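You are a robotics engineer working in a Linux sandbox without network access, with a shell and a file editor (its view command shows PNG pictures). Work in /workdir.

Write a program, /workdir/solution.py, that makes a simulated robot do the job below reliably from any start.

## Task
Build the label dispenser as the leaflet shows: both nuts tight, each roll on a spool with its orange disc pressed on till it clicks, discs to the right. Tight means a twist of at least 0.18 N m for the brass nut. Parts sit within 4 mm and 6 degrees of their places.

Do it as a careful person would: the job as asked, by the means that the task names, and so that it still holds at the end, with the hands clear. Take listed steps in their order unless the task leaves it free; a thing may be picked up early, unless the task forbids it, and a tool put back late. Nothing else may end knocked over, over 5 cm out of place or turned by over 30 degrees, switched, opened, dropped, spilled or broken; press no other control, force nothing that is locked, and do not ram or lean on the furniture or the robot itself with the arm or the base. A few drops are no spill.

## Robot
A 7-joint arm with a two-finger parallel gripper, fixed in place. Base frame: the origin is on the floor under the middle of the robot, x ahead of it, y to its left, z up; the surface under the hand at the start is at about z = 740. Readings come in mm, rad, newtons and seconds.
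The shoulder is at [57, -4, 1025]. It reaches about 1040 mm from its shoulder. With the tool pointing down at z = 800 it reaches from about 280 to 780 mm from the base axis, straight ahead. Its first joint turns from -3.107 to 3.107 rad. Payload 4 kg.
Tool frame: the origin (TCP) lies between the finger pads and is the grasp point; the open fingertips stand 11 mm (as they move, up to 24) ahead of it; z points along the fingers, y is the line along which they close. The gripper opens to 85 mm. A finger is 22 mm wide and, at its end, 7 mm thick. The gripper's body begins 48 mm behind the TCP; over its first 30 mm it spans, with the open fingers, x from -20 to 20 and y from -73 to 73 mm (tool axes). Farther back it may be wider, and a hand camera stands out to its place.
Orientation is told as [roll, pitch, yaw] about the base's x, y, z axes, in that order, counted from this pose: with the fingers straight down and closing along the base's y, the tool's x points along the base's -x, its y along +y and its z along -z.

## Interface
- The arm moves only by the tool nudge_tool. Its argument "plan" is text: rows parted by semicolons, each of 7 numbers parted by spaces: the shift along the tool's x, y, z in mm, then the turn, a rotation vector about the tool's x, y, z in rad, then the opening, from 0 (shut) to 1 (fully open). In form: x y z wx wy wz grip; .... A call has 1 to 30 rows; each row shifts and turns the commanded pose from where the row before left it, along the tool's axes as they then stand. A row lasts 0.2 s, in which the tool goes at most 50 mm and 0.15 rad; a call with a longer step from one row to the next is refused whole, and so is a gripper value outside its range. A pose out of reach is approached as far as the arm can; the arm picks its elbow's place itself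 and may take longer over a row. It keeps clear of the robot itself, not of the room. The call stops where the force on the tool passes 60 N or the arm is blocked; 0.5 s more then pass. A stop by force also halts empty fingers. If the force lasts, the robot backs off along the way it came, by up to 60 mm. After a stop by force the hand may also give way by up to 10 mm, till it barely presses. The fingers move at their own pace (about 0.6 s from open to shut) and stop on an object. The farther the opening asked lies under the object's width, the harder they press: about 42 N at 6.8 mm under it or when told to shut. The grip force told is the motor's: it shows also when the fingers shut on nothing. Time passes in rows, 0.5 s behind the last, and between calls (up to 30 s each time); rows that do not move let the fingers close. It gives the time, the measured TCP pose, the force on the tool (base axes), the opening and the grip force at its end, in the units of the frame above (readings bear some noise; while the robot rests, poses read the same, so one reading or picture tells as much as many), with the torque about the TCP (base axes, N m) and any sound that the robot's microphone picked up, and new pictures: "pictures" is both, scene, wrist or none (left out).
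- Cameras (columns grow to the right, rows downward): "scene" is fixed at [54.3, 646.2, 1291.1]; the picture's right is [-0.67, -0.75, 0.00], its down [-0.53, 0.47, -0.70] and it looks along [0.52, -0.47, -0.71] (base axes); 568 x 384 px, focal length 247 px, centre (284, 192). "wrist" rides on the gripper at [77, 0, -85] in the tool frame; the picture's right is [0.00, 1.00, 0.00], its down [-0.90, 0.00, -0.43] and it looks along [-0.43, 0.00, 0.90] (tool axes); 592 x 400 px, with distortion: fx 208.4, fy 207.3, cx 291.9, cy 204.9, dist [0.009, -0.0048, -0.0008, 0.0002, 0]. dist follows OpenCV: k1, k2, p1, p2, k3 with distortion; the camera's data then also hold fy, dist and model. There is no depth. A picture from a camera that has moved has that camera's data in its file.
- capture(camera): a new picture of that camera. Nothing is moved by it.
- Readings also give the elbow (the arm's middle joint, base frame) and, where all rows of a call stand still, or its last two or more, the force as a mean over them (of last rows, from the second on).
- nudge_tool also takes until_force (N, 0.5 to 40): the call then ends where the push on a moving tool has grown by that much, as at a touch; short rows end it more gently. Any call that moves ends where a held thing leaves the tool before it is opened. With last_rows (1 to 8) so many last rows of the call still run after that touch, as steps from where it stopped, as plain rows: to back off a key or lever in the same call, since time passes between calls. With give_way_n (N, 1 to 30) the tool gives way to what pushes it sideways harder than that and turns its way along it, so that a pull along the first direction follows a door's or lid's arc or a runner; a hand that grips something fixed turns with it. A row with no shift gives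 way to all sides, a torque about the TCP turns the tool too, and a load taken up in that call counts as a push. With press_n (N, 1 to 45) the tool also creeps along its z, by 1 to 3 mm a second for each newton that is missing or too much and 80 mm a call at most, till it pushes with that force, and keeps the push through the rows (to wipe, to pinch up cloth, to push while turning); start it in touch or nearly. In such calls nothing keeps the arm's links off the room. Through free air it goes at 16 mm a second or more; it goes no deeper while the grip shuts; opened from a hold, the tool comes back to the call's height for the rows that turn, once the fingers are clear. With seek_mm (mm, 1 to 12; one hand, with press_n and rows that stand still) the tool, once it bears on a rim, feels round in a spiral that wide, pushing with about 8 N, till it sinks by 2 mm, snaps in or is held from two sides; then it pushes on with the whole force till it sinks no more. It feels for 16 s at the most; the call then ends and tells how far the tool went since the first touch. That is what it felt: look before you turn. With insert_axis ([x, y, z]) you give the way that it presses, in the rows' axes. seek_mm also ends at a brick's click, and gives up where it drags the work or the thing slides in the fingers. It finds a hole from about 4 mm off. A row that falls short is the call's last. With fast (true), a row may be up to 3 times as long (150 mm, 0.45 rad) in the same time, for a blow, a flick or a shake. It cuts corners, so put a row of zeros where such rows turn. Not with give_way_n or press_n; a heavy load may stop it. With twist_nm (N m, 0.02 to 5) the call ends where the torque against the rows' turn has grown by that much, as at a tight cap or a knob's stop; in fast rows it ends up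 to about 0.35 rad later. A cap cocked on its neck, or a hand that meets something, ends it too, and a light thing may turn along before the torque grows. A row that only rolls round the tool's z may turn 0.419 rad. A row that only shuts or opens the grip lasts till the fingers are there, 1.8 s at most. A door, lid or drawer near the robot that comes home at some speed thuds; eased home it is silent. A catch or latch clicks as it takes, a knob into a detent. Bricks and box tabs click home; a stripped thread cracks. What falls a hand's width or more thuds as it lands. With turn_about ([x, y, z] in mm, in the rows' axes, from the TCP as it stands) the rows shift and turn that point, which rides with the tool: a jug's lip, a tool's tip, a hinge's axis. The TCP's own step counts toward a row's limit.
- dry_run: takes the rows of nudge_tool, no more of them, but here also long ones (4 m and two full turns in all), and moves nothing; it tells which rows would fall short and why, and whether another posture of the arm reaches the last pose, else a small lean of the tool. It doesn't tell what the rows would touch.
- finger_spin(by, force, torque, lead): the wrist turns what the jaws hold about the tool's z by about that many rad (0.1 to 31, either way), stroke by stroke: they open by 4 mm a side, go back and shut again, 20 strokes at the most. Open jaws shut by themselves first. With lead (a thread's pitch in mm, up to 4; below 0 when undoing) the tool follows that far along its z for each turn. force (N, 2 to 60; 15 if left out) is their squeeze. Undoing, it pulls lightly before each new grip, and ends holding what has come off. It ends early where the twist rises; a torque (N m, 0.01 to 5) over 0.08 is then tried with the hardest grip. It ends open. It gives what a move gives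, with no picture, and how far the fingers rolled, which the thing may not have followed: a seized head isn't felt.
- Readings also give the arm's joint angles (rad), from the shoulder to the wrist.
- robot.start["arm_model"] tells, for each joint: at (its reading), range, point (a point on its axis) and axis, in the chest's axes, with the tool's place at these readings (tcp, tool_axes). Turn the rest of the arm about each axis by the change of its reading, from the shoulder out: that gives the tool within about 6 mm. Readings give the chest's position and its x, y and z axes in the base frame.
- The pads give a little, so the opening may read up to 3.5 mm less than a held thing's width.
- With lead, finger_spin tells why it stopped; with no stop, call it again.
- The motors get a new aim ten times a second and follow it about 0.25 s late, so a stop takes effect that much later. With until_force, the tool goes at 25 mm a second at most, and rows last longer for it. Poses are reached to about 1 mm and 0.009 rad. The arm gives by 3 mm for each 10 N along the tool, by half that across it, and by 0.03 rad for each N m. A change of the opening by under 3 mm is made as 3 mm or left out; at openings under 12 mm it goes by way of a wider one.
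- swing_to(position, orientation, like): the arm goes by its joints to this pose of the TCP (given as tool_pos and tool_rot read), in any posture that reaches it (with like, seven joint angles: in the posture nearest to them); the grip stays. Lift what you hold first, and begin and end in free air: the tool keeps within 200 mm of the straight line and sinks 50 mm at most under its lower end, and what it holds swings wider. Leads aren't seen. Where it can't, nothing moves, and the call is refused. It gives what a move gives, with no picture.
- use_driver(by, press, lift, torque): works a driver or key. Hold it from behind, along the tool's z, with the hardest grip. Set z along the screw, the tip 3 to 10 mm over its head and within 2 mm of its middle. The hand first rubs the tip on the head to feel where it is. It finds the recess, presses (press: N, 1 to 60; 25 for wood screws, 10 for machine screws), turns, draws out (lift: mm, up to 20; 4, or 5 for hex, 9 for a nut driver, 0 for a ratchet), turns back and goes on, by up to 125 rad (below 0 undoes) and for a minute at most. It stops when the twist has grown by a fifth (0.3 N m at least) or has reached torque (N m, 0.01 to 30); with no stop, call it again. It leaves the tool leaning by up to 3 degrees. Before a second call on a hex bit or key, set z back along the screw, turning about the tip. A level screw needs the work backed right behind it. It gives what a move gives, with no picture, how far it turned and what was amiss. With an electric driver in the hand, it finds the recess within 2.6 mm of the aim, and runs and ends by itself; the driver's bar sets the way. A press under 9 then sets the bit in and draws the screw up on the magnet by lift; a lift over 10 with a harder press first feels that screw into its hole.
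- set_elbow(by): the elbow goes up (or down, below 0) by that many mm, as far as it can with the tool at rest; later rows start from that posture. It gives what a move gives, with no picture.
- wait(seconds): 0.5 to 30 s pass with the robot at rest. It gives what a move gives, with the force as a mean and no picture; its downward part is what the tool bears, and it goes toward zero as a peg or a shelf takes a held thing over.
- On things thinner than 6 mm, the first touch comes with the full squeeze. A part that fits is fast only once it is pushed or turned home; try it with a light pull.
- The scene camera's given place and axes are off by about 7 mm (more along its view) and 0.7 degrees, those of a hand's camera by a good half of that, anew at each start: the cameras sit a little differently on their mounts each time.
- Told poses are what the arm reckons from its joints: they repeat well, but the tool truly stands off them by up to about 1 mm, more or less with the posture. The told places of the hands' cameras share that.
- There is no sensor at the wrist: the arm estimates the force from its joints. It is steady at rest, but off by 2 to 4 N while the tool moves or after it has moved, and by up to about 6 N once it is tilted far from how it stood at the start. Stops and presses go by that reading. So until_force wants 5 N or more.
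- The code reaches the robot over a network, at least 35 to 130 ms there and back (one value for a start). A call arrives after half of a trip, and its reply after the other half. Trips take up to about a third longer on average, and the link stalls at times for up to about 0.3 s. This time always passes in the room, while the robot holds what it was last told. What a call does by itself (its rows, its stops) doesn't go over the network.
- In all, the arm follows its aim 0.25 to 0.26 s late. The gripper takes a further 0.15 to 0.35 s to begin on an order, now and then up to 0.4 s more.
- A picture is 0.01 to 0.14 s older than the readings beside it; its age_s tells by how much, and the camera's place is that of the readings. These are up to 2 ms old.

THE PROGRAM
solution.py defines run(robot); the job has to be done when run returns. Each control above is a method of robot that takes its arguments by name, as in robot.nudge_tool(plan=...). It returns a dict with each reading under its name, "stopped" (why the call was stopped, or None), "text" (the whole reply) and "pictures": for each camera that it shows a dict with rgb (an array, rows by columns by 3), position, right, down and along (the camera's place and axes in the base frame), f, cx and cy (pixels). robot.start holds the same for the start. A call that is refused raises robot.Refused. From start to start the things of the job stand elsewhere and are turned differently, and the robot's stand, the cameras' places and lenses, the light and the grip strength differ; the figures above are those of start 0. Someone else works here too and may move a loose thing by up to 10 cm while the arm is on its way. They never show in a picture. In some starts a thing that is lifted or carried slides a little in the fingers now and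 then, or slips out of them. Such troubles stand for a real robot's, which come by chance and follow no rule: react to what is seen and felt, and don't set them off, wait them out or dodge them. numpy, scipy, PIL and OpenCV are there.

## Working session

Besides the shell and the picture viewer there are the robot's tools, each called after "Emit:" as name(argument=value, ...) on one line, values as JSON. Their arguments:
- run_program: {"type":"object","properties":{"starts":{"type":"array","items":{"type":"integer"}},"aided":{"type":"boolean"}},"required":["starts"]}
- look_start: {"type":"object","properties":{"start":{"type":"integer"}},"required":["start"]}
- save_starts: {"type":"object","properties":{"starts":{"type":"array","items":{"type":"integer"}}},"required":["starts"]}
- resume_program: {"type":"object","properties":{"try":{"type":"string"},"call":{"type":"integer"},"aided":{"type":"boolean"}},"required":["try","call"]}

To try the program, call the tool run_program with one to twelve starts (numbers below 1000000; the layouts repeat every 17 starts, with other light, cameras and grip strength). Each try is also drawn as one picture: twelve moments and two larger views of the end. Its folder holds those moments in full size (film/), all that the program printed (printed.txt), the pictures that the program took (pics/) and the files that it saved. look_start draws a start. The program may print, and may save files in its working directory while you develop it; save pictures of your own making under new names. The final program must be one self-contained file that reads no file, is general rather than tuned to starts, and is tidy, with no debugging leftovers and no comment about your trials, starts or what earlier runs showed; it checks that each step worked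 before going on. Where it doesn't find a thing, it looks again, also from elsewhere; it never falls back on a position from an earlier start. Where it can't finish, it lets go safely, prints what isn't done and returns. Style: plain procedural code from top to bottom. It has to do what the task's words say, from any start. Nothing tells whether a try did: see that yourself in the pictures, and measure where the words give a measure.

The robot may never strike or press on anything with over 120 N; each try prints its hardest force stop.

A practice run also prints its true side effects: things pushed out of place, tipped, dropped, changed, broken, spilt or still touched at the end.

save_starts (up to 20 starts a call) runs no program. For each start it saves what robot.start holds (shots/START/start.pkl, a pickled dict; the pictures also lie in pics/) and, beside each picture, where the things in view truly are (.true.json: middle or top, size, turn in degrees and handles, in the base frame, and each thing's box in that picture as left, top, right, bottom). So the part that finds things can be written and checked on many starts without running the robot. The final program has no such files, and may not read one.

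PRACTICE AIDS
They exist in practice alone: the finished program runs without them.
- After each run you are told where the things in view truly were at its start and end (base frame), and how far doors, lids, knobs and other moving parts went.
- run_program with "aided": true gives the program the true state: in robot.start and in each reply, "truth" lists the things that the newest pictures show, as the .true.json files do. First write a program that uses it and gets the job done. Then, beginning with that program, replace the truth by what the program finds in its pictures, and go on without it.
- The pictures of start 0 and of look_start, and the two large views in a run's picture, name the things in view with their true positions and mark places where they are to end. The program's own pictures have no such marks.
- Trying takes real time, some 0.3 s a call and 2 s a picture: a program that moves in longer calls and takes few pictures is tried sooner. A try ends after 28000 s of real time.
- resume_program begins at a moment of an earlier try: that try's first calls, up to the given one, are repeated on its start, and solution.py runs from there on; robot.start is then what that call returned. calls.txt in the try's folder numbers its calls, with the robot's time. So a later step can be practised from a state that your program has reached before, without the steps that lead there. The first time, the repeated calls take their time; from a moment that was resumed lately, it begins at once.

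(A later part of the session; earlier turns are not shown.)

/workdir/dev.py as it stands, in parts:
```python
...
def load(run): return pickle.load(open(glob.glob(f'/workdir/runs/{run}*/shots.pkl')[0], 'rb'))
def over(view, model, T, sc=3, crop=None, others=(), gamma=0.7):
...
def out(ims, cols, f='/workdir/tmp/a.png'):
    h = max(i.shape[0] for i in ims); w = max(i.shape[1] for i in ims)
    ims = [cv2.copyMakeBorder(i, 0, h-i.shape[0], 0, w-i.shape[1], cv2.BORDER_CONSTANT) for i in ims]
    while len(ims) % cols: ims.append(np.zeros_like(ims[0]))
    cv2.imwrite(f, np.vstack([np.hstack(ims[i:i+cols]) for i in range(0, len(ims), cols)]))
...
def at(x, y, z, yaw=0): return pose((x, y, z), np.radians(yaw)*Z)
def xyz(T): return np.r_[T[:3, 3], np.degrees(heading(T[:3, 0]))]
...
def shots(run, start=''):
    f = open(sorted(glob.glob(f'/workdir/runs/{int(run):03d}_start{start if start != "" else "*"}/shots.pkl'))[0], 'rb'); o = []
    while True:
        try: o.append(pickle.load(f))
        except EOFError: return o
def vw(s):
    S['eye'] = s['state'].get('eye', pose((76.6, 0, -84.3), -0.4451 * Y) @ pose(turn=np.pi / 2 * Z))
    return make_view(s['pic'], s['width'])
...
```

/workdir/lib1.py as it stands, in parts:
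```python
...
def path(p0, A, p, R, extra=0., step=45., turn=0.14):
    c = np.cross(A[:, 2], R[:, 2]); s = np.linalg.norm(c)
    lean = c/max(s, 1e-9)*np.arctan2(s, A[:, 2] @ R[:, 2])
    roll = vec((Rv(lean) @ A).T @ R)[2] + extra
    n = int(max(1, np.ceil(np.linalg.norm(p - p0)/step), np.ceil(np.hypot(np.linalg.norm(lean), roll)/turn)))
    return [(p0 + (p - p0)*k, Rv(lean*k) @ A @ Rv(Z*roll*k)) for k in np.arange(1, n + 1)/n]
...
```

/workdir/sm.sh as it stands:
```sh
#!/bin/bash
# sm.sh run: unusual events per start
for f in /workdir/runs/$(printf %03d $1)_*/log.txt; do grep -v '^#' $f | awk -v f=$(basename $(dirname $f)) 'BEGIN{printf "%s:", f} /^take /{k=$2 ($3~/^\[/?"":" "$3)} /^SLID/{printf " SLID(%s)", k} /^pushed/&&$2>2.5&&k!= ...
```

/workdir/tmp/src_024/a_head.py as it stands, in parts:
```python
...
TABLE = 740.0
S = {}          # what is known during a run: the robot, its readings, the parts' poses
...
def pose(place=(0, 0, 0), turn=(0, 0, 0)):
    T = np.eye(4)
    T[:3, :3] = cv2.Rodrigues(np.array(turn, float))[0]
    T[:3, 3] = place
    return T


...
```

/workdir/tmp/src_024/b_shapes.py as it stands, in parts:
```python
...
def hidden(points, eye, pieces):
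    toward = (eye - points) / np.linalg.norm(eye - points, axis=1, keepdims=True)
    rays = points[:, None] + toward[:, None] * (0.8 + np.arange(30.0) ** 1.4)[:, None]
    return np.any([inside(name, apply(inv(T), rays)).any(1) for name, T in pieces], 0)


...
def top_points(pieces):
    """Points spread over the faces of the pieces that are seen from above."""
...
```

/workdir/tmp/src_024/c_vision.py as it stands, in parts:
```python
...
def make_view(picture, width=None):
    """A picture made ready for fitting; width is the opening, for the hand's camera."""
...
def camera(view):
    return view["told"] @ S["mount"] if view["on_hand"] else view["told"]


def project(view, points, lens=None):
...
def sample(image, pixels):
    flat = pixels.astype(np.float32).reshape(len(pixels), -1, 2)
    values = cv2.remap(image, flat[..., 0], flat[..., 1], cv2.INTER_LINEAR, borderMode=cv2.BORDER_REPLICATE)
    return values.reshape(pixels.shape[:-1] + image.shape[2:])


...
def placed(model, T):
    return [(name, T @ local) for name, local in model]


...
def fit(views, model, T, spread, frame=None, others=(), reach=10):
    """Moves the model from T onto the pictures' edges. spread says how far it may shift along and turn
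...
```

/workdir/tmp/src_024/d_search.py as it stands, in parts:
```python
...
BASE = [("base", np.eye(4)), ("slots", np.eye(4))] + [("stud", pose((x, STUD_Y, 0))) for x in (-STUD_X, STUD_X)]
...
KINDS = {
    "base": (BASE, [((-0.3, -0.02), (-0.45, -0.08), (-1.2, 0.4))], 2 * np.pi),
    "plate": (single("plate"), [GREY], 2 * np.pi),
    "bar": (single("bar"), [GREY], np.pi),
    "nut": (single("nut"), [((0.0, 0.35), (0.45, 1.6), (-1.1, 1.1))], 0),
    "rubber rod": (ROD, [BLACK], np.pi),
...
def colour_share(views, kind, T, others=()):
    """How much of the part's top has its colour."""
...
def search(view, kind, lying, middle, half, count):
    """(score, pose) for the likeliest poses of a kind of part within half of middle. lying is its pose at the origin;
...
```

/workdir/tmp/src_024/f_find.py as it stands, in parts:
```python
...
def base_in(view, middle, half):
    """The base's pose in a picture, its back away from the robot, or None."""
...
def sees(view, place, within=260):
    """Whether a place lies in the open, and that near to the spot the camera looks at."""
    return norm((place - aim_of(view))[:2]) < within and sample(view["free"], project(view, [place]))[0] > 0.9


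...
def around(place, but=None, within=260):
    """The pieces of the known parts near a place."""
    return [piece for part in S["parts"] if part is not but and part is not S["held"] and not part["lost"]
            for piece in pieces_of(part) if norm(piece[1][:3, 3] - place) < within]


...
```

Emit:
run_program(starts=[116,35,130,131,132,133,134,135,136,137,138,139], aided=true)

```text
start 116: the program ran to its end; ended at 1378 s after 688 calls; force stops 0; side effects: none; picture: runs/025_start116/film.png
truly, at the start (base frame, mm): dispenser base middle [432.0, 426.0, 763.0], turned -50.0 degrees; side plate middle [174.0, 678.0, 769.0], turned -45.0 degrees; side plate middle [222.0, 656.0, 769.0], turned -54.0 degrees; side plate middle [249.0, 604.0, 769.0], turned -52.0 degrees; side plate middle [305.0, 579.0, 769.0], turned -50.0 degrees; locking bar middle [309.0, 358.0, 746.0], turned -47.0 degrees; steel rod middle [275.0, 291.0, 757.0], turned 50.0 degrees; rubber rod middle [247.0, 258.0, 757.0], turned 50.0 degrees; spool middle [475.0, 145.0, 780.0], turned -46.0 degrees; red label roll middle [655.0, 88.0, 760.0], turned 123.0 degrees; spool middle [539.0, 208.0, 780.0], turned -46.0 degrees; yellow label roll middle [680.0, 183.0, 760.0], turned -115.0 degrees; spool middle [604.0, 270.0, 780.0], turned -46.0 degrees; blue label roll middle [547.0, 95.0, 760.0], turned -66.0 degrees; brass nut middle [26.0, 514.0, 747.0], turned 130.0 degrees; brass nut middle [86.0, 424.0, 747.0], turned 96.0 degrees
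truly, at the end (base frame, mm): dispenser base middle [432.0, 426.0, 763.0], turned -50.0 degrees; side plate middle [365.0, 505.0, 777.0], turned -49.0 degrees; side plate middle [410.0, 453.0, 777.0], turned -50.0 degrees; side plate middle [454.0, 400.0, 777.0], turned -50.0 degrees; side plate middle [498.0, 347.0, 777.0], turned -50.0 degrees; locking bar middle [481.0, 468.0, 768.0], turned -50.0 degrees; steel rod middle [386.0, 385.0, 775.0], turned 40.0 degrees; rubber rod middle [405.0, 404.0, 775.0], turned 40.0 degrees; spool middle [392.0, 481.0, 794.0], turned 40.0 degrees; red label roll middle [392.0, 480.0, 793.0], turned 40.0 degrees; spool middle [436.0, 428.0, 794.0], turned -140.0 degrees; yellow label roll middle [437.0, 428.0, 793.0], turned -140.0 degrees; spool middle [480.0, 376.0, 794.0], turned -141.0 degrees; blue label roll middle [480.0, 376.0, 793.0], turned -141.0 degrees; brass nut middle [569.0, 363.0, 781.0], turned -7.0 degrees; brass nut middle [392.0, 572.0, 781.0], turned 114.0 degrees
Trying again: the plate slipped out of the fingers.
A nut holds 0.34 N m.
A nut holds 0.38 N m.
A nut holds 0.37 N m.
The dispenser is built.

start 35: the program ran to its end; ended at 1164 s after 627 calls; force stops 0; side effects: none; picture: runs/025_start35/film.png
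truly, at the start (base frame, mm): dispenser base middle [517.0, 366.0, 763.0], turned -46.0 degrees; side plate middle [317.0, 651.0, 769.0], turned -45.0 degrees; side plate middle [327.0, 613.0, 769.0], turned -46.0 degrees; side plate middle [385.0, 601.0, 769.0], turned -49.0 degrees; side plate middle [432.0, 557.0, 769.0], turned -46.0 degrees; locking bar middle [424.0, 290.0, 746.0], turned -44.0 degrees; steel rod middle [379.0, 256.0, 757.0], turned 53.0 degrees; rubber rod middle [353.0, 221.0, 757.0], turned 53.0 degrees; spool middle [577.0, 125.0, 780.0], turned -48.0 degrees; red label roll middle [739.0, 89.0, 760.0], turned -30.0 degrees; spool middle [644.0, 186.0, 780.0], turned -48.0 degrees; yellow label roll middle [851.0, 211.0, 760.0], turned 51.0 degrees; spool middle [710.0, 247.0, 780.0], turned -48.0 degrees; blue label roll middle [668.0, 8.0, 760.0], turned 160.0 degrees; brass nut middle [114.0, 479.0, 747.0], turned 139.0 degrees; brass nut middle [205.0, 343.0, 747.0], turned -55.0 degrees
truly, at the end (base frame, mm): dispenser base middle [518.0, 366.0, 763.0], turned -46.0 degrees; side plate middle [446.0, 441.0, 777.0], turned -46.0 degrees; side plate middle [494.0, 391.0, 777.0], turned -46.0 degrees; side plate middle [541.0, 341.0, 777.0], turned -46.0 degrees; side plate middle [589.0, 291.0, 777.0], turned -46.0 degrees; locking bar middle [563.0, 411.0, 768.0], turned 134.0 degrees; steel rod middle [473.0, 324.0, 775.0], turned 44.0 degrees; rubber rod middle [492.0, 342.0, 775.0], turned 44.0 degrees; red label roll middle [472.0, 421.0, 793.0], turned 44.0 degrees; spool middle [522.0, 369.0, 794.0], turned -136.0 degrees; yellow label roll middle [522.0, 369.0, 793.0], turned 44.0 degrees; spool middle [568.0, 320.0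, 794.0], turned -137.0 degrees; blue label roll middle [569.0, 320.0, 793.0], turned 44.0 degrees; clip disc middle [580.0, 308.0, 794.0], turned 44.0 degrees; clip disc middle [534.0, 356.0, 794.0], turned -136.0 degrees; clip disc middle [485.0, 407.0, 794.0], turned -136.0 degrees
A nut holds 0.28 N m.
A nut holds 0.30 N m.
A nut holds 0.28 N m.
The dispenser is built.

start 130: the program ran to its end; ended at 1289 s after 650 calls; force stops 0; side effects: none; picture: runs/025_start130/film.png
truly, at the start (base frame, mm): dispenser base middle [562.0, 438.0, 763.0], turned -43.0 degrees; side plate middle [350.0, 694.0, 769.0], turned -37.0 degrees; side plate middle [383.0, 653.0, 769.0], turned -46.0 degrees; side plate middle [377.0, 585.0, 769.0], turned -50.0 degrees; side plate middle [429.0, 575.0, 769.0], turned -43.0 degrees; locking bar middle [474.0, 317.0, 746.0], turned -43.0 degrees; steel rod middle [423.0, 281.0, 757.0], turned 37.0 degrees; rubber rod middle [388.0, 254.0, 757.0], turned 37.0 degrees; spool middle [623.0, 169.0, 780.0], turned -43.0 degrees; red label roll middle [784.0, 129.0, 760.0], turned 25.0 degrees; spool middle [685.0, 234.0, 780.0], turned -43.0 degrees; yellow label roll middle [817.0, 223.0, 760.0], turned -145.0 degrees; spool middle [747.0, 299.0, 780.0], turned -43.0 degrees; blue label roll middle [752.0, 31.0, 760.0], turned 130.0 degrees; brass nut middle [154.0, 488.0, 747.0], turned 89.0 degrees; brass nut middle [256.0, 378.0, 747.0], turned 22.0 degrees
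truly, at the end (base frame, mm): dispenser base middle [562.0, 439.0, 763.0], turned -43.0 degrees; side plate middle [486.0, 510.0, 777.0], turned -43.0 degrees; side plate middle [537.0, 462.0, 777.0], turned -43.0 degrees; side plate middle [587.0, 415.0, 777.0], turned -43.0 degrees; side plate middle [637.0, 368.0, 777.0], turned -43.0 degrees; locking bar middle [605.0, 485.0, 768.0], turned -43.0 degrees; steel rod middle [520.0, 394.0, 775.0], turned 47.0 degrees; rubber rod middle [537.0, 413.0, 775.0], turned 47.0 degrees; spool middle [515.0, 490.0, 794.0], turned -133.0 degrees; red label roll middle [515.0, 490.0, 793.0], turned 47.0 degrees; spool middle [565.0, 443.0, 794.0], turned -133.0 degrees; yellow label roll middle [566.0, 442.0, 793.0], turned -133.0 degrees; spool middle [615.0, 396.0, 794.0], turned -133.0 degrees; blue label roll middle [616.0, 395.0, 793.0], turned 47.0 degrees; brass nut middle [706.0, 392.0, 781.0], turned -38.0 degrees; brass nut middle [506.0, 579.0, 781.0], turned 47.0 degrees
A nut holds 0.40 N m.
A nut holds 0.28 N m.
A nut holds 0.33 N m.
The dispenser is built.

start 131: the program ran to its end; ended at 1324 s after 684 calls; force stops 0; side effects: none; picture: runs/025_start131/film.png
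truly, at the start (base frame, mm): dispenser base middle [372.0, 505.0, 763.0], turned -45.0 degrees; side plate middle [189.0, 828.0, 769.0], turned -51.0 degrees; side plate middle [174.0, 748.0, 769.0], turned -43.0 degrees; side plate middle [225.0, 712.0, 769.0], turned -52.0 degrees; side plate middle [250.0, 663.0, 769.0], turned -56.0 degrees; locking bar middle [263.0, 442.0, 746.0], turned -45.0 degrees; steel rod middle [218.0, 401.0, 757.0], turned 44.0 degrees; rubber rod middle [186.0, 371.0, 757.0], turned 44.0 degrees; spool middle [468.0, 204.0, 773.0], turned 173.0 degrees; red label roll middle [598.0, 261.0, 760.0], turned -57.0 degrees; spool middle [516.0, 348.0, 780.0], turned -50.0 degrees; yellow label roll middle [742.0, 362.0, 760.0], turned 23.0 degrees; spool middle [634.0, 425.0, 775.0], turned -54.0 degrees; blue label roll middle [566.0, 169.0, 760.0], turned -82.0 degrees; brass nut middle [37.0, 545.0, 747.0], turned -39.0 degrees; brass nut middle [75.0, 489.0, 747.0], turned 76.0 degrees
truly, at the end (base frame, mm): dispenser base middle [373.0, 504.0, 763.0], turned -45.0 degrees; side plate middle [299.0, 578.0, 777.0], turned -45.0 degrees; side plate middle [348.0, 528.0, 777.0], turned -45.0 degrees; side plate middle [398.0, 480.0, 777.0], turned -45.0 degrees; side plate middle [446.0, 431.0, 777.0], turned -45.0 degrees; locking bar middle [419.0, 549.0, 768.0], turned -45.0 degrees; steel rod middle [330.0, 461.0, 775.0], turned 45.0 degrees; rubber rod middle [347.0, 480.0, 775.0], turned 45.0 degrees; spool middle [426.0, 458.0, 794.0], turned 44.0 degrees; red label roll middle [329.0, 554.0, 793.0], turned -135.0 degrees; spool middle [377.0, 507.0, 794.0], turned -135.0 degrees; yellow label roll middle [378.0,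 506.0, 793.0], turned -135.0 degrees; spool middle [328.0, 555.0, 794.0], turned 45.0 degrees; blue label roll middle [427.0, 457.0, 793.0], turned -136.0 degrees; brass nut middle [515.0, 452.0, 781.0], turned -60.0 degrees; brass nut middle [322.0, 647.0, 781.0], turned 54.0 degrees
A nut holds 0.30 N m.
A nut holds 0.22 N m.
A nut holds 0.32 N m.
The dispenser is built.

start 132: the program ran to its end; ended at 1428 s after 740 calls; force stops 0; side effects: none; picture: runs/025_start132/film.png
truly, at the start (base frame, mm): dispenser base middle [536.0, 460.0, 763.0], turned -44.0 degrees; side plate middle [275.0, 690.0, 769.0], turned -43.0 degrees; side plate middle [319.0, 672.0, 769.0], turned -35.0 degrees; side plate middle [361.0, 626.0, 769.0], turned -42.0 degrees; side plate middle [408.0, 605.0, 769.0], turned -53.0 degrees; locking bar middle [404.0, 422.0, 746.0], turned -45.0 degrees; steel rod middle [370.0, 331.0, 757.0], turned 51.0 degrees; rubber rod middle [342.0, 297.0, 757.0], turned 51.0 degrees; spool middle [570.0, 169.0, 780.0], turned -40.0 degrees; red label roll middle [729.0, 212.0, 760.0], turned 46.0 degrees; spool middle [628.0, 238.0, 780.0], turned -40.0 degrees; yellow label roll middle [819.0, 249.0, 760.0], turned -164.0 degrees; spool middle [808.0, 400.0, 773.0], turned 100.0 degrees; blue label roll middle [682.0, 121.0, 760.0], turned 28.0 degrees; brass nut middle [102.0, 517.0, 747.0], turned 135.0 degrees; brass nut middle [171.0, 437.0, 747.0], turned -3.0 degrees
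truly, at the end (base frame, mm): dispenser base middle [536.0, 460.0, 763.0], turned -44.0 degrees; side plate middle [462.0, 532.0, 777.0], turned -44.0 degrees; side plate middle [511.0, 484.0, 777.0], turned -44.0 degrees; side plate middle [561.0, 437.0, 777.0], turned -43.0 degrees; side plate middle [612.0, 389.0, 777.0], turned -44.0 degrees; locking bar middle [580.0, 507.0, 768.0], turned -43.0 degrees; steel rod middle [495.0, 415.0, 775.0], turned 46.0 degrees; rubber rod middle [513.0, 434.0, 775.0], turned 46.0 degrees; spool middle [491.0, 511.0, 794.0], turned -134.0 degrees; red label roll middle [491.0, 511.0, 793.0], turned 46.0 degrees; spool middle [540.0, 464.0, 794.0], turned -133.0 degrees; yellow label roll middle [541.0, 463.0, 793.0], turned -133.0 degrees; spool middle [591.0, 416.0, 794.0], turned 46.0 degrees; blue label roll middle [592.0, 415.0, 793.0], turned 47.0 degrees; brass nut middle [679.0, 412.0, 781.0], turned 9.0 degrees; brass nut middle [481.0, 601.0, 781.0], turned -32.0 degrees
Trying again: the plate slipped out of the fingers.
A nut holds 0.19 N m.
A nut holds 0.28 N m.
A nut holds 0.27 N m.
The dispenser is built.

start 133: the program ran to its end; ended at 1323 s after 679 calls; force stops 0; side effects: none; picture: runs/025_start133/film.png
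truly, at the start (base frame, mm): dispenser base middle [432.0, 426.0, 763.0], turned -50.0 degrees; side plate middle [174.0, 678.0, 769.0], turned -45.0 degrees; side plate middle [222.0, 656.0, 769.0], turned -54.0 degrees; side plate middle [249.0, 604.0, 769.0], turned -52.0 degrees; side plate middle [305.0, 579.0, 769.0], turned -50.0 degrees; locking bar middle [309.0, 358.0, 746.0], turned -47.0 degrees; steel rod middle [275.0, 291.0, 757.0], turned 50.0 degrees; rubber rod middle [247.0, 258.0, 757.0], turned 50.0 degrees; spool middle [475.0, 145.0, 780.0], turned -46.0 degrees; red label roll middle [655.0, 88.0, 760.0], turned 123.0 degrees; spool middle [539.0, 208.0, 780.0], turned -46.0 degrees; yellow label roll middle [680.0, 183.0, 760.0], turned -115.0 degrees; spool middle [604.0, 270.0, 780.0], turned -46.0 degrees; blue label roll middle [547.0, 95.0, 760.0], turned -66.0 degrees; brass nut middle [26.0, 514.0, 747.0], turned 130.0 degrees; brass nut middle [86.0, 424.0, 747.0], turned 96.0 degrees
truly, at the end (base frame, mm): dispenser base middle [432.0, 426.0, 763.0], turned -50.0 degrees; side plate middle [365.0, 505.0, 777.0], turned -50.0 degrees; side plate middle [410.0, 453.0, 777.0], turned -50.0 degrees; side plate middle [454.0, 400.0, 777.0], turned -50.0 degrees; side plate middle [499.0, 348.0, 777.0], turned -50.0 degrees; locking bar middle [481.0, 467.0, 768.0], turned -50.0 degrees; steel rod middle [385.0, 387.0, 775.0], turned 40.0 degrees; rubber rod middle [405.0, 404.0, 775.0], turned 40.0 degrees; spool middle [392.0, 481.0, 794.0], turned 40.0 degrees; red label roll middle [392.0, 480.0, 793.0], turned -139.0 degrees; spool middle [436.0, 428.0, 794.0], turned -140.0 degrees; yellow label roll middle [437.0,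 428.0, 793.0], turned -140.0 degrees; spool middle [480.0, 375.0, 794.0], turned -140.0 degrees; blue label roll middle [481.0, 375.0, 793.0], turned -140.0 degrees; brass nut middle [569.0, 363.0, 781.0], turned 95.0 degrees; brass nut middle [392.0, 572.0, 781.0], turned 114.0 degrees
Trying again: the plate slipped out of the fingers.
A nut holds 0.26 N m.
A nut holds 0.34 N m.
A nut holds 0.22 N m.
The dispenser is built.

start 134: the program ran to its end; ended at 412 s after 257 calls; force stops 0; side effects: none; picture: runs/025_start134/film.png
truly, at the start (base frame, mm): dispenser base middle [507.0, 422.0, 763.0], turned -45.0 degrees; side plate middle [229.0, 654.0, 769.0], turned -46.0 degrees; side plate middle [301.0, 645.0, 769.0], turned -48.0 degrees; side plate middle [298.0, 573.0, 769.0], turned -40.0 degrees; side plate middle [356.0, 567.0, 769.0], turned -45.0 degrees; locking bar middle [409.0, 328.0, 746.0], turned -43.0 degrees; steel rod middle [328.0, 310.0, 757.0], turned 38.0 degrees; rubber rod middle [294.0, 283.0, 757.0], turned 38.0 degrees; spool middle [537.0, 160.0, 780.0], turned -45.0 degrees; red label roll middle [614.0, 61.0, 760.0], turned -39.0 degrees; spool middle [601.0, 223.0, 780.0], turned -45.0 degrees; yellow label roll middle [760.0, 202.0, 760.0], turned 144.0 degrees; spool middle [780.0, 376.0, 773.0], turned -42.0 degrees; blue label roll middle [678.0, 143.0, 760.0], turned -46.0 degrees; brass nut middle [98.0, 495.0, 747.0], turned -142.0 degrees; brass nut middle [152.0, 389.0, 747.0], turned 145.0 degrees
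truly, at the end (base frame, mm): dispenser base middle [507.0, 422.0, 763.0], turned -45.0 degrees; side plate middle [229.0, 654.0, 769.0], turned -46.0 degrees; side plate middle [301.0, 645.0, 769.0], turned -48.0 degrees; side plate middle [298.0, 573.0, 769.0], turned -40.0 degrees; side plate middle [356.0, 567.0, 769.0], turned -45.0 degrees; locking bar middle [409.0, 328.0, 746.0], turned -43.0 degrees; steel rod middle [328.0, 310.0, 757.0], turned 38.0 degrees; rubber rod middle [294.0, 283.0, 757.0], turned 38.0 degrees; spool middle [537.0, 160.0, 780.0], turned -45.0 degrees; red label roll middle [614.0, 61.0, 760.0], turned -39.0 degrees; spool middle [601.0, 223.0, 780.0], turned -45.0 degrees; yellow label roll middle [760.0, 202.0, 760.0], turned 144.0 degrees; spool middle [780.0, 376.0, 773.0], turned -42.0 degrees; blue label roll middle [678.0, 143.0, 760.0], turned -46.0 degrees; brass nut middle [98.0, 495.0, 747.0], turned -142.0 degrees; brass nut middle [152.0, 389.0, 747.0], turned 145.0 degrees
Trying again: the base is not where it seemed to be.
Trying again: the base is not where it seemed to be.
Trying again: the base is not where it seemed to be.
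Trying again: the base is not where it seemed to be.
Trying again: the base is not where it seemed to be.
Trying again: the base is not where it seemed to be.
Trying again: the base is not where it seemed to be.
Trying again: the base is not where it seemed to be.
Trying again: the base is not where it seemed to be.
Trying again: the base is not where it seemed to be.
Trying again: the base is not where it seemed to be.
Trying again: the base is not where it seemed to be.
Trying again: the base is not where it seemed to be.
Trying again: the base is not where it seemed to be.
Not done: the side plates, the locking bar, the nuts, the rods, the red roll, the yellow roll, the blue roll, the last check.

start 135: the program ran to its end; ended at 1473 s after 746 calls; force stops 0; side effects: none; picture: runs/025_start135/film.png
truly, at the start (base frame, mm): dispenser base middle [413.0, 426.0, 763.0], turned -45.0 degrees; side plate middle [210.0, 695.0, 769.0], turned -48.0 degrees; side plate middle [236.0, 661.0, 769.0], turned -45.0 degrees; side plate middle [253.0, 613.0, 769.0], turned -40.0 degrees; side plate middle [266.0, 556.0, 769.0], turned -36.0 degrees; locking bar middle [299.0, 332.0, 746.0], turned 132.0 degrees; steel rod middle [238.0, 310.0, 757.0], turned 43.0 degrees; rubber rod middle [206.0, 279.0, 757.0], turned 43.0 degrees; spool middle [493.0, 188.0, 780.0], turned -52.0 degrees; red label roll middle [615.0, 80.0, 760.0], turned -130.0 degrees; spool middle [564.0, 243.0, 780.0], turned -52.0 degrees; yellow label roll middle [692.0, 232.0, 760.0], turned 78.0 degrees; spool middle [636.0, 298.0, 780.0], turned -52.0 degrees; blue label roll middle [520.0, -12.0, 760.0], turned 142.0 degrees; brass nut middle [5.0, 502.0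, 747.0], turned 94.0 degrees; brass nut middle [71.0, 435.0, 747.0], turned 153.0 degrees
truly, at the end (base frame, mm): dispenser base middle [413.0, 427.0, 763.0], turned -45.0 degrees; side plate middle [389.0, 451.0, 777.0], turned -45.0 degrees; side plate middle [438.0, 403.0, 777.0], turned -44.0 degrees; side plate middle [340.0, 499.0, 777.0], turned -45.0 degrees; side plate middle [487.0, 355.0, 777.0], turned -45.0 degrees; locking bar middle [459.0, 472.0, 768.0], turned -45.0 degrees; steel rod middle [371.0, 383.0, 775.0], turned 46.0 degrees; rubber rod middle [390.0, 402.0, 775.0], turned 45.0 degrees; spool middle [369.0, 477.0, 794.0], turned -135.0 degrees; red label roll middle [370.0, 476.0, 793.0], turned -135.0 degrees; spool middle [418.0, 429.0, 794.0], turned -134.0 degrees; yellow label roll middle [419.0, 429.0, 793.0], turned 46.0 degrees; spool middle [467.0, 382.0, 794.0], turned -134.0 degrees; blue label roll middle [468.0, 381.0, 793.0], turned 46.0 degrees; brass nut middle [556.0, 376.0, 781.0], turned 58.0 degrees; brass nut middle [360.0, 568.0, 781.0], turned 175.0 degrees
Trying again: the plate is not where it was.
A nut holds 0.44 N m.
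A nut holds 0.33 N m.
A nut holds 0.31 N m.
The dispenser is built.

start 136: the program ran to its end; ended at 1187 s after 626 calls; force stops 0; side effects: none; picture: runs/025_start136/film.png
truly, at the start (base frame, mm): dispenser base middle [469.0, 405.0, 763.0], turned -45.0 degrees; side plate middle [187.0, 609.0, 769.0], turned -41.0 degrees; side plate middle [239.0, 585.0, 769.0], turned -57.0 degrees; side plate middle [288.0, 559.0, 769.0], turned -45.0 degrees; side plate middle [312.0, 528.0, 769.0], turned -52.0 degrees; locking bar middle [371.0, 298.0, 746.0], turned -36.0 degrees; steel rod middle [339.0, 210.0, 757.0], turned 41.0 degrees; rubber rod middle [306.0, 181.0, 757.0], turned 41.0 degrees; spool middle [510.0, 150.0, 780.0], turned -48.0 degrees; red label roll middle [649.0, 35.0, 760.0], turned 129.0 degrees; spool middle [576.0, 210.0, 780.0], turned -48.0 degrees; yellow label roll middle [709.0, 153.0, 760.0], turned 80.0 degrees; spool middle [643.0, 270.0, 780.0], turned -48.0 degrees; blue label roll middle [540.0, 46.0, 760.0], turned 162.0 degrees; brass nut middle [38.0, 452.0, 747.0], turned 39.0 degrees; brass nut middle [204.0, 301.0, 747.0], turned -89.0 degrees
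truly, at the end (base frame, mm): dispenser base middle [469.0, 405.0, 763.0], turned -45.0 degrees; side plate middle [397.0, 479.0, 777.0], turned -45.0 degrees; side plate middle [446.0, 430.0, 777.0], turned -45.0 degrees; side plate middle [494.0, 381.0, 777.0], turned -45.0 degrees; side plate middle [543.0, 331.0, 777.0], turned -46.0 degrees; locking bar middle [516.0, 450.0, 768.0], turned -45.0 degrees; steel rod middle [425.0, 362.0, 775.0], turned 45.0 degrees; rubber rod middle [444.0, 381.0, 775.0], turned 45.0 degrees; spool middle [425.0, 457.0, 794.0], turned -135.0 degrees; red label roll middle [426.0, 456.0, 793.0], turned 44.0 degrees; spool middle [474.0, 408.0, 794.0], turned -135.0 degrees; yellow label roll middle [475.0, 408.0, 793.0], turned -135.0 degrees; spool middle [523.0, 359.0, 794.0], turned -135.0 degrees; blue label roll middle [523.0, 359.0, 793.0], turned 44.0 degrees; brass nut middle [611.0, 352.0, 781.0], turned 8.0 degrees; brass nut middle [419.0, 547.0, 781.0], turned -45.0 degrees
A nut holds 0.25 N m.
A nut holds 0.24 N m.
A nut holds 0.27 N m.
The dispenser is built.

start 137: the program ran to its end; ended at 1221 s after 627 calls; force stops 0; side effects: none; picture: runs/025_start137/film.png
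truly, at the start (base frame, mm): dispenser base middle [517.0, 366.0, 763.0], turned -46.0 degrees; side plate middle [317.0, 651.0, 769.0], turned -45.0 degrees; side plate middle [327.0, 613.0, 769.0], turned -46.0 degrees; side plate middle [385.0, 601.0, 769.0], turned -49.0 degrees; side plate middle [432.0, 557.0, 769.0], turned -46.0 degrees; locking bar middle [424.0, 290.0, 746.0], turned -44.0 degrees; steel rod middle [379.0, 256.0, 757.0], turned 53.0 degrees; rubber rod middle [353.0, 221.0, 757.0], turned 53.0 degrees; spool middle [577.0, 125.0, 780.0], turned -48.0 degrees; red label roll middle [739.0, 89.0, 760.0], turned -30.0 degrees; spool middle [644.0, 186.0, 780.0], turned -48.0 degrees; yellow label roll middle [851.0, 211.0, 760.0], turned 51.0 degrees; spool middle [710.0, 247.0, 780.0], turned -48.0 degrees; blue label roll middle [668.0, 8.0, 760.0], turned 160.0 degrees; brass nut middle [114.0, 479.0, 747.0], turned 139.0 degrees; brass nut middle [205.0, 343.0, 747.0], turned -55.0 degrees
truly, at the end (base frame, mm): dispenser base middle [517.0, 364.0, 763.0], turned -46.0 degrees; side plate middle [446.0, 440.0, 777.0], turned -46.0 degrees; side plate middle [493.0, 390.0, 777.0], turned -46.0 degrees; side plate middle [541.0, 340.0, 777.0], turned -46.0 degrees; side plate middle [588.0, 290.0, 777.0], turned -46.0 degrees; locking bar middle [562.0, 408.0, 768.0], turned 134.0 degrees; steel rod middle [473.0, 323.0, 775.0], turned 43.0 degrees; rubber rod middle [492.0, 341.0, 775.0], turned 44.0 degrees; spool middle [474.0, 417.0, 794.0], turned -136.0 degrees; red label roll middle [475.0, 417.0, 793.0], turned -136.0 degrees; spool middle [522.0, 368.0, 794.0], turned -136.0 degrees; yellow label roll middle [523.0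, 368.0, 793.0], turned -136.0 degrees; spool middle [570.0, 318.0, 794.0], turned -136.0 degrees; blue label roll middle [570.0, 317.0, 793.0], turned 44.0 degrees; brass nut middle [657.0, 309.0, 781.0], turned 143.0 degrees; brass nut middle [469.0, 508.0, 781.0], turned -61.0 degrees
A nut holds 0.32 N m.
A nut holds 0.29 N m.
A nut holds 0.33 N m.
The dispenser is built.

start 138: the program ran to its end; ended at 1305 s after 678 calls; force stops 0; side effects: none; picture: runs/025_start138/film.png
truly, at the start (base frame, mm): dispenser base middle [570.0, 412.0, 763.0], turned -45.0 degrees; side plate middle [328.0, 686.0, 769.0], turned -35.0 degrees; side plate middle [349.0, 628.0, 769.0], turned -40.0 degrees; side plate middle [406.0, 601.0, 769.0], turned -42.0 degrees; side plate middle [442.0, 586.0, 769.0], turned -45.0 degrees; locking bar middle [473.0, 309.0, 746.0], turned -39.0 degrees; steel rod middle [395.0, 281.0, 757.0], turned 47.0 degrees; rubber rod middle [365.0, 248.0, 757.0], turned 47.0 degrees; spool middle [608.0, 160.0, 780.0], turned -45.0 degrees; red label roll middle [811.0, 95.0, 760.0], turned -53.0 degrees; spool middle [672.0, 223.0, 780.0], turned -45.0 degrees; yellow label roll middle [869.0, 269.0, 760.0], turned -58.0 degrees; spool middle [735.0, 287.0, 780.0], turned -45.0 degrees; blue label roll middle [685.0, -13.0, 760.0], turned -104.0 degrees; brass nut middle [198.0, 489.0, 747.0], turned -18.0 degrees; brass nut middle [204.0, 391.0, 747.0], turned 147.0 degrees
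truly, at the end (base frame, mm): dispenser base middle [569.0, 411.0, 763.0], turned -46.0 degrees; side plate middle [498.0, 486.0, 777.0], turned -46.0 degrees; side plate middle [546.0, 436.0, 777.0], turned -46.0 degrees; side plate middle [594.0, 387.0, 777.0], turned -46.0 degrees; side plate middle [642.0, 337.0, 777.0], turned -46.0 degrees; locking bar middle [615.0, 457.0, 768.0], turned -46.0 degrees; steel rod middle [525.0, 370.0, 775.0], turned 44.0 degrees; rubber rod middle [546.0, 386.0, 775.0], turned 44.0 degrees; spool middle [527.0, 464.0, 794.0], turned -136.0 degrees; red label roll middle [527.0, 463.0, 793.0], turned -136.0 degrees; spool middle [575.0, 414.0, 794.0], turned -136.0 degrees; yellow label roll middle [575.0, 414.0, 793.0], turned -136.0 degrees; spool middle [623.0, 365.0, 794.0], turned -136.0 degrees; blue label roll middle [623.0, 364.0, 793.0], turned -136.0 degrees; brass nut middle [520.0, 554.0, 781.0], turned -87.0 degrees; brass nut middle [711.0, 358.0, 781.0], turned 17.0 degrees
A nut holds 0.27 N m.
A nut holds 0.34 N m.
A nut holds 0.40 N m.
Trying again: the holder is not where it was.
The dispenser is built.

start 139: the program ran to its end; ended at 1315 s after 712 calls; force stops 0; side effects: none; picture: runs/025_start139/film.png
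truly, at the start (base frame, mm): dispenser base middle [445.0, 470.0, 763.0], turned -43.0 degrees; side plate middle [227.0, 711.0, 769.0], turned -39.0 degrees; side plate middle [240.0, 657.0, 769.0], turned -47.0 degrees; side plate middle [307.0, 644.0, 769.0], turned -44.0 degrees; side plate middle [317.0, 603.0, 769.0], turned -47.0 degrees; locking bar middle [358.0, 389.0, 746.0], turned -44.0 degrees; steel rod middle [320.0, 297.0, 757.0], turned 53.0 degrees; rubber rod middle [293.0, 262.0, 757.0], turned 53.0 degrees; spool middle [480.0, 203.0, 780.0], turned -47.0 degrees; red label roll middle [628.0, 145.0, 760.0], turned 76.0 degrees; spool middle [546.0, 264.0, 780.0], turned -47.0 degrees; yellow label roll middle [752.0, 173.0, 760.0], turned -76.0 degrees; spool middle [660.0, 299.0, 774.0], turned 91.0 degrees; blue label roll middle [523.0, 77.0, 760.0], turned -66.0 degrees; brass nut middle [68.0, 553.0, 747.0], turned -122.0 degrees; brass nut middle [141.0, 384.0, 747.0], turned -173.0 degrees
truly, at the end (base frame, mm): dispenser base middle [445.0, 470.0, 763.0], turned -43.0 degrees; side plate middle [370.0, 541.0, 777.0], turned -43.0 degrees; side plate middle [420.0, 494.0, 777.0], turned -43.0 degrees; side plate middle [471.0, 446.0, 777.0], turned -43.0 degrees; side plate middle [521.0, 399.0, 777.0], turned -43.0 degrees; locking bar middle [489.0, 517.0, 768.0], turned 137.0 degrees; steel rod middle [404.0, 425.0, 775.0], turned 47.0 degrees; rubber rod middle [421.0, 444.0, 775.0], turned 47.0 degrees; spool middle [399.0, 520.0, 794.0], turned 47.0 degrees; red label roll middle [399.0, 519.0, 793.0], turned 47.0 degrees; spool middle [450.0, 473.0, 794.0], turned -133.0 degrees; yellow label roll middle [450.0,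 472.0, 793.0], turned -133.0 degrees; spool middle [500.0, 426.0, 794.0], turned 47.0 degrees; blue label roll middle [501.0, 425.0, 793.0], turned 47.0 degrees; brass nut middle [589.0, 423.0, 781.0], turned 163.0 degrees; brass nut middle [388.0, 610.0, 781.0], turned -163.0 degrees
Trying again: the nut is no longer under the fingers.
A nut holds 0.23 N m.
A nut holds 0.23 N m.
A nut holds 0.25 N m.
The dispenser is built.
```

```bash
cd /workdir && ./sm.sh 25; cat > t46.py <<'EOF'
exec(open("dev.py").read())
st=pickle.load(open('runs/025_start134/start.pkl','rb'))
sh=shots(25,134)
S.update(mount=np.eye(4), shoulder=np.array([57.,-4,1025]))
v=make_view(st['pictures']['scene'])
B=base_in(v,(400,100),800); print('scene', None if B is None else xyz(B))
ims=[over(v,BASE,B,1.3)]
w=vw(sh[0])
for sc,T in search(w,'base',pose(TABLE*Z),B[:3,3],120,3):
    if T[:3,1]@(T[:3,3]-S['shoulder'])<0: T=T@pose(turn=np.pi*Z)
    F,q=fit([w],BASE,T,(8,8,6,.015,.015,.04)); print(round(sc,2),xyz(T),xyz(F),q,colour_share([w],'base',F))
    if len(ims)<2: ims.append(over(w,BASE,F,1.3))
out(ims,2)
EOF
python t46.py
```

```text
025_start116: pushed(plate 4.98) sought(plate -0.32) [TROUBLE the plate slipped out of the fingers] located(plate 0.64 [281.52 loose) located(plate 0.61 [252.83 loose) h0.34 h0.41 h0.38 h0.5 h0.37 h0.44 pushed(steel rod 6.66) sought(steel rod 0.06) located(disc 0.79 [475.42 on) p40
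025_start130: h0.4 h0.41 h0.44 h0.28 h0.33 h0.46 located(disc 0.87 [622.46 on) located(disc 0.83 [684.51 on) p40
025_start131: h0.32 h0.3 h0.22 h0.34 h0.4 h0.32 located(spool 0.64 [467.91 loose) located(spool 0.6 [633.94 loose) located(disc 0.81 [447.78 on) located(disc 0.79 [517.44 on) p40
025_start132: [TROUBLE the plate slipped out of the fingers] located(plate 0.75 [491.66 loose) located(plate 0.65 [526.21 loose) SLID(plate) pushed(plate 4.0) sought(plate 0.6) h0.4 h0.19 h0.35 h0.28 h0.27 h0.32 located(spool 0.65 [808.38 loose) located(disc 0.69 [572.25 on) located(disc 0.75 [630.59 on) located(disc 0.75 [688.99 on) p40
025_start133: [TROUBLE the plate slipped out of the fingers] located(plate 0.78 [319.51 loose) located(plate 0.73 [427.23 loose) h0.31 h0.26 h0.35 h0.34 h0.27 h0.22 located(disc 0.88 [474.4 on)
025_start134: [TROUBLE the base is not where it seemed to be] [TROUBLE the base is not where it seemed to be] [TROUBLE the base is not where it seemed to be] [TROUBLE the base is not where it seemed to be] [TROUBLE the base is not where it seemed to be] [TROUBLE the base is not where it seemed to be] [TROUBLE the base is not where it seemed to be] [TROUBLE the base is not where it seemed to be] [TROUBLE the base is not where it seemed to be] [TROUBLE the base is not where it seemed to be] [TROUBLE the base is not where it seemed to be] [TROUBLE the base is not where it seemed to be] [TROUBLE the base is not where it seemed to be] [TROUBLE the base is not where it seemed to be]
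025_start135: pushed(plate 4.21) sought(plate -0.39) located(plate 0.59 [273.89 loose) [TROUBLE the plate is not where it was] located(plate 0.65 [274.03 loose) located(plate 0.64 [214.89 loose) sought(nut -0.75) h0.44 h0.48 h0.33 h0.36 h0.6 h0.31 located(spool 0.58 [636.05 loose) located(disc 0.78 [495.07 on) located(disc 0.77 [641.25 on) p40
025_start136: pushed(plate 4.92) sought(plate -0.38) h0.35 h0.25 h0.24 h0.4 h0.27 h0.34 located(disc 0.85 [510.12 on)
025_start137: pushed(plate 4.08) sought(plate -0.52) pushed(plate 3.94) sought(plate -1.16) sought(bar 0.05) sought(nut -1.8) h0.32 h0.36 h0.37 h0.29 h0.33 h0.39 located(disc 0.85 [644.32 on) p40
025_start138: pushed(plate 3.84) sought(plate 0.24) sought(bar -0.03) pushed(nut 2.6) sought(nut -1.0) h0.41 h0.27 h0.34 h0.43 h0.4 h0.44 located(disc 0.88 [674.78 on) p40 [TROUBLE the holder is not where it was] located(disc 0.76 [739.49 loose) p40
025_start139: [TROUBLE the nut is no longer under the fingers] located(spool 0.61 [660.37 loose) located(nut 0.66 [ loose) h0.23 h0.35 h0.23 h0.31 h0.25 h0.35 located(spool 0.64 [660.53 loose) pushed(spool 2.67) located(disc 0.88 [481.17 on) located(disc 0.87 [548.84 on) p40
025_start35: h0.28 h0.3 h0.3 h0.33 h0.28 h0.36 located(disc 0.84 [576.7 on) SLID(red unit) SLID(disc) located(disc 0.84 [708.91 on)
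scene [514.9  422.21 743.51 -44.67]
0.25 [500.9  424.21 740.   -44.87] [499.51 424.39 737.08 -44.64] 0.8033240997229917 0.38445809483528137
0.09 [394.9  540.21 740.   -45.35] [389.26 533.53 738.48 -44.75] 0.3070652173913043 0.22849051654338837
0.05 [414.9  378.21 740.    43.45] [416.01 372.69 741.7   45.97] 0.25205479452054796 0.14799827337265015
```

View /workdir/tmp/a.png

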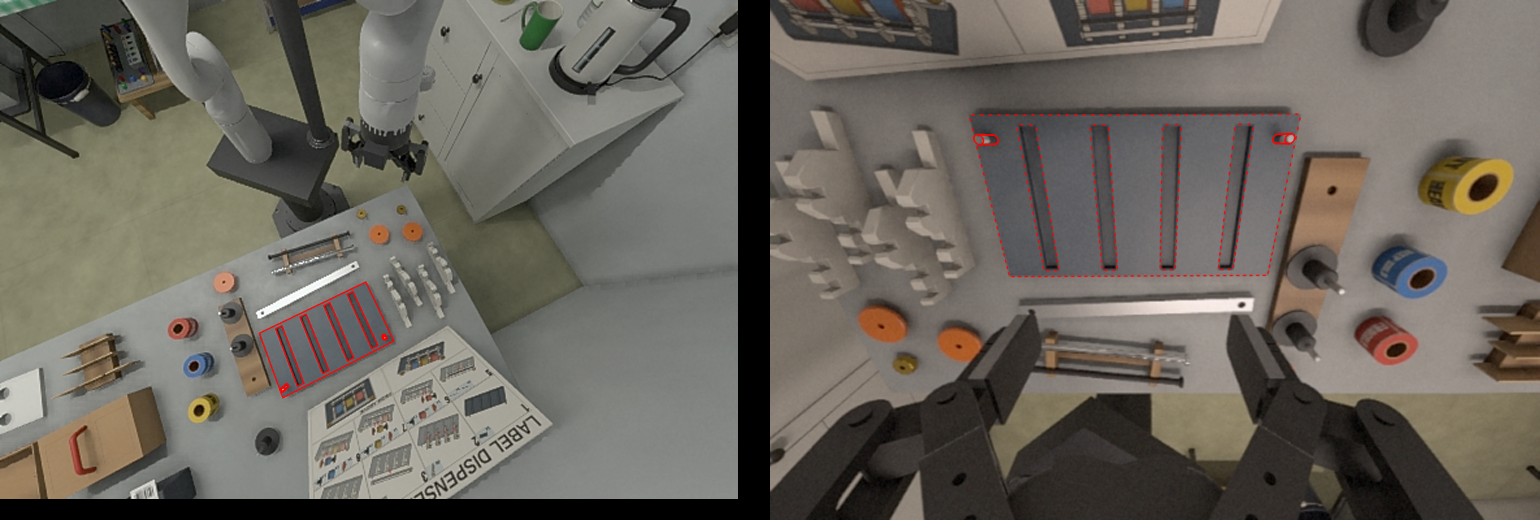

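```bash
cd /workdir && cat > t47.py <<'EOF'
exec(open("dev.py").read())
import re
seen={}
for d in sorted(glob.glob('runs/*_start*')):
    run,start=map(int,re.findall(r'\d+',d))
    if run<8 or not os.path.exists(d+'/shots.pkl'): continue
    seen[start]=d
def tone(v,kind,T,others=()):
    model=KINDS[kind][0]; tops=top_points(placed(model,T)); px=project(v,tops)
    ok=~hidden(tops,camera(v)[:3,3],[*placed(model,T),*others])&(sample(v['free'],px)>0.9)
    if ok.sum()<5: return None
    L=cv2.GaussianBlur(v['log'],(0,0),0.8); c=sample(L,px[ok]); br=L.mean(2)
    return np.median(np.c_[c[:,0]-c[:,1],(c[:,0]+c[:,1])/2-c[:,2],c.mean(1)-np.median(br[v['free']>0])],0)
rows={}
for start,d in sorted(seen.items()):
    f=open(d+'/shots.pkl','rb'); sh=[]
    try:
        for i in range(16): sh.append(pickle.load(f))
    except EOFError: pass
    st=[s for s in sh if 'holder' in s['state'] and all('lost' in p for p in s['state']['parts'])]
    if not st or 'survey' not in sh[0]['name']:
        if start==134:
            S.update(mount=np.eye(4)); v=vw(sh[0]); rows[start]={'base':tone(v,'base',at(499.5,424.4,737,-44.6))}
        continue
    S.clear(); S.update(st[0]['state'])
    views=[vw(s) for s in sh[:8]]
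    r={}
    for p in S['parts']:
        t=[tone(v,p['kind'],p['T'],around(p['T'][:3,3],p)) for v in views if sees(v,p['T'][:3,3])]
        t=[x for x in t if x is not None]
        if t: r.setdefault(p['kind'],[]).append(np.median(t,0))
    rows[start]={k:np.median(v,0) for k,v in r.items()}
    L=np.vstack([v['log'][v['free']>0] for v in views])
    rows[start]['median']=np.r_[np.median(L[:,0]-L[:,1]),np.median((L[:,0]+L[:,1])/2-L[:,2]),np.median(L.mean(1))]
pickle.dump(rows,open('tmp/tones.pkl','wb'))
print(len(rows), rows[134])
for k in rows[max(rows)]:
    A=np.array([[*r[k],*r['base']] for r in rows.values() if k in r])
    D=A[:,:2]-A[:,3:5]+np.median(A[:,3:5],0)
    print(f'{k:12s}',len(A),'min',A[:,:3].min(0),'max',A[:,:3].max(0),'sd',A[:,:3].std(0),'| corrected',D.min(0),D.max(0),D.std(0), KINDS.get(k,[0,0])[1])
EOF
python t47.py
```

```text
54 {'base': array([ 0.01, -0.03, -0.16], dtype=float32)}
base         54 min [-0.2  -0.3  -0.28] max [ 0.01 -0.03 -0.11] sd [0.04 0.05 0.04] | corrected [-0.1  -0.16] [-0.1  -0.16] [0. 0.] [((-0.3, -0.02), (-0.45, -0.08), (-1.2, 0.4))]
red roll     53 min [ 0.66  0.37 -0.24] max [ 0.86  0.59 -0.08] sd [0.05 0.05 0.04] | corrected [0.7  0.48] [0.83 0.53] [0.03 0.01] [((0.52, 1.2), (0.25, 0.72), (-0.8, 0.6))]
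yellow roll  53 min [ 0.09  0.87 -0.27] max [0.25 1.15 0.18] sd [0.03 0.07 0.09] | corrected [0.17 0.94] [0.19 1.11] [0.01 0.04] [((0.0, 0.35), (0.65, 1.7), (-0.7, 0.7))]
blue roll    52 min [-0.48 -0.75 -0.09] max [-0.32 -0.53  0.05] sd [0.03 0.05 0.03] | corrected [-0.42 -0.66] [-0.36 -0.58] [0.02 0.02] [((-0.8, -0.12), (-1.1, -0.33), (-0.6, 0.7))]
disc         53 min [ 0.59  0.84 -0.29] max [ 0.73  1.14 -0.05] sd [0.03 0.08 0.06] | corrected [0.65 0.88] [0.69 1.09] [0.01 0.05] [((0.38, 0.9), (0.42, 1.5), (-0.8, 0.7))]
nut          53 min [ 0.1   0.79 -0.6 ] max [ 0.25  1.05 -0.29] sd [0.03 0.05 0.07] | corrected [0.18 0.92] [0.2  0.99] [0.01 0.02] [((0.0, 0.35), (0.45, 1.6), (-1.1, 1.1))]
spool        53 min [-0.11 -0.17 -0.66] max [ 0.05  0.05 -0.4 ] sd [0.03 0.05 0.05] | corrected [-0.03 -0.05] [-0.01 -0.02] [0. 0.] [((-0.17, 0.12), (-0.2, 0.17), (-3.0, -0.2))]
holder       53 min [ 0.09  0.15 -0.16] max [0.27 0.43 0.04] sd [0.04 0.06 0.05] | corrected [0.18 0.28] [0.22 0.38] [0.01 0.02] [((0.1, 0.38), (0.17, 0.62), (-1.0, 0.6))]
plate        53 min [-0.09 -0.11  0.18] max [0.06 0.11 0.37] sd [0.03 0.05 0.03] | corrected [-0.02  0.02] [-0.    0.04] [0. 0.] [((-0.15, 0.12), (-0.17, 0.2), (-0.3, 1.6))]
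bar          53 min [-0.1  -0.16  0.21] max [0.04 0.05 0.87] sd [0.03 0.04 0.13] | corrected [-0.03 -0.04] [-0.01 -0.02] [0.   0.01] [((-0.15, 0.12), (-0.17, 0.2), (-0.3, 1.6))]
rubber rod   53 min [-0.12 -0.18 -0.63] max [ 0.05  0.05 -0.36] sd [0.03 0.05 0.06] | corrected [-0.03 -0.05] [-0.01 -0.02] [0. 0.] [((-0.17, 0.12), (-0.2, 0.17), (-3.0, -0.2))]
rack         53 min [ 0.1   0.18 -0.11] max [0.24 0.43 0.1 ] sd [0.03 0.05 0.05] | corrected [0.14 0.22] [0.2  0.38] [0.01 0.02] [((0.1, 0.38), (0.17, 0.62), (-1.0, 0.6))]
steel rod    53 min [-0.1  -0.14 -0.07] max [0.06 0.08 0.15] sd [0.03 0.04 0.05] | corrected [-0.03 -0.02] [0.   0.02] [0.01 0.01] [((-0.15, 0.12), (-0.17, 0.2), (-0.3, 1.6))]
median       53 min [-0.13 -0.18  4.26] max [0.03 0.05 4.68] sd [0.03 0.05 0.09] | corrected [-0.04 -0.04] [-0.03 -0.03] [0. 0.] 0
```

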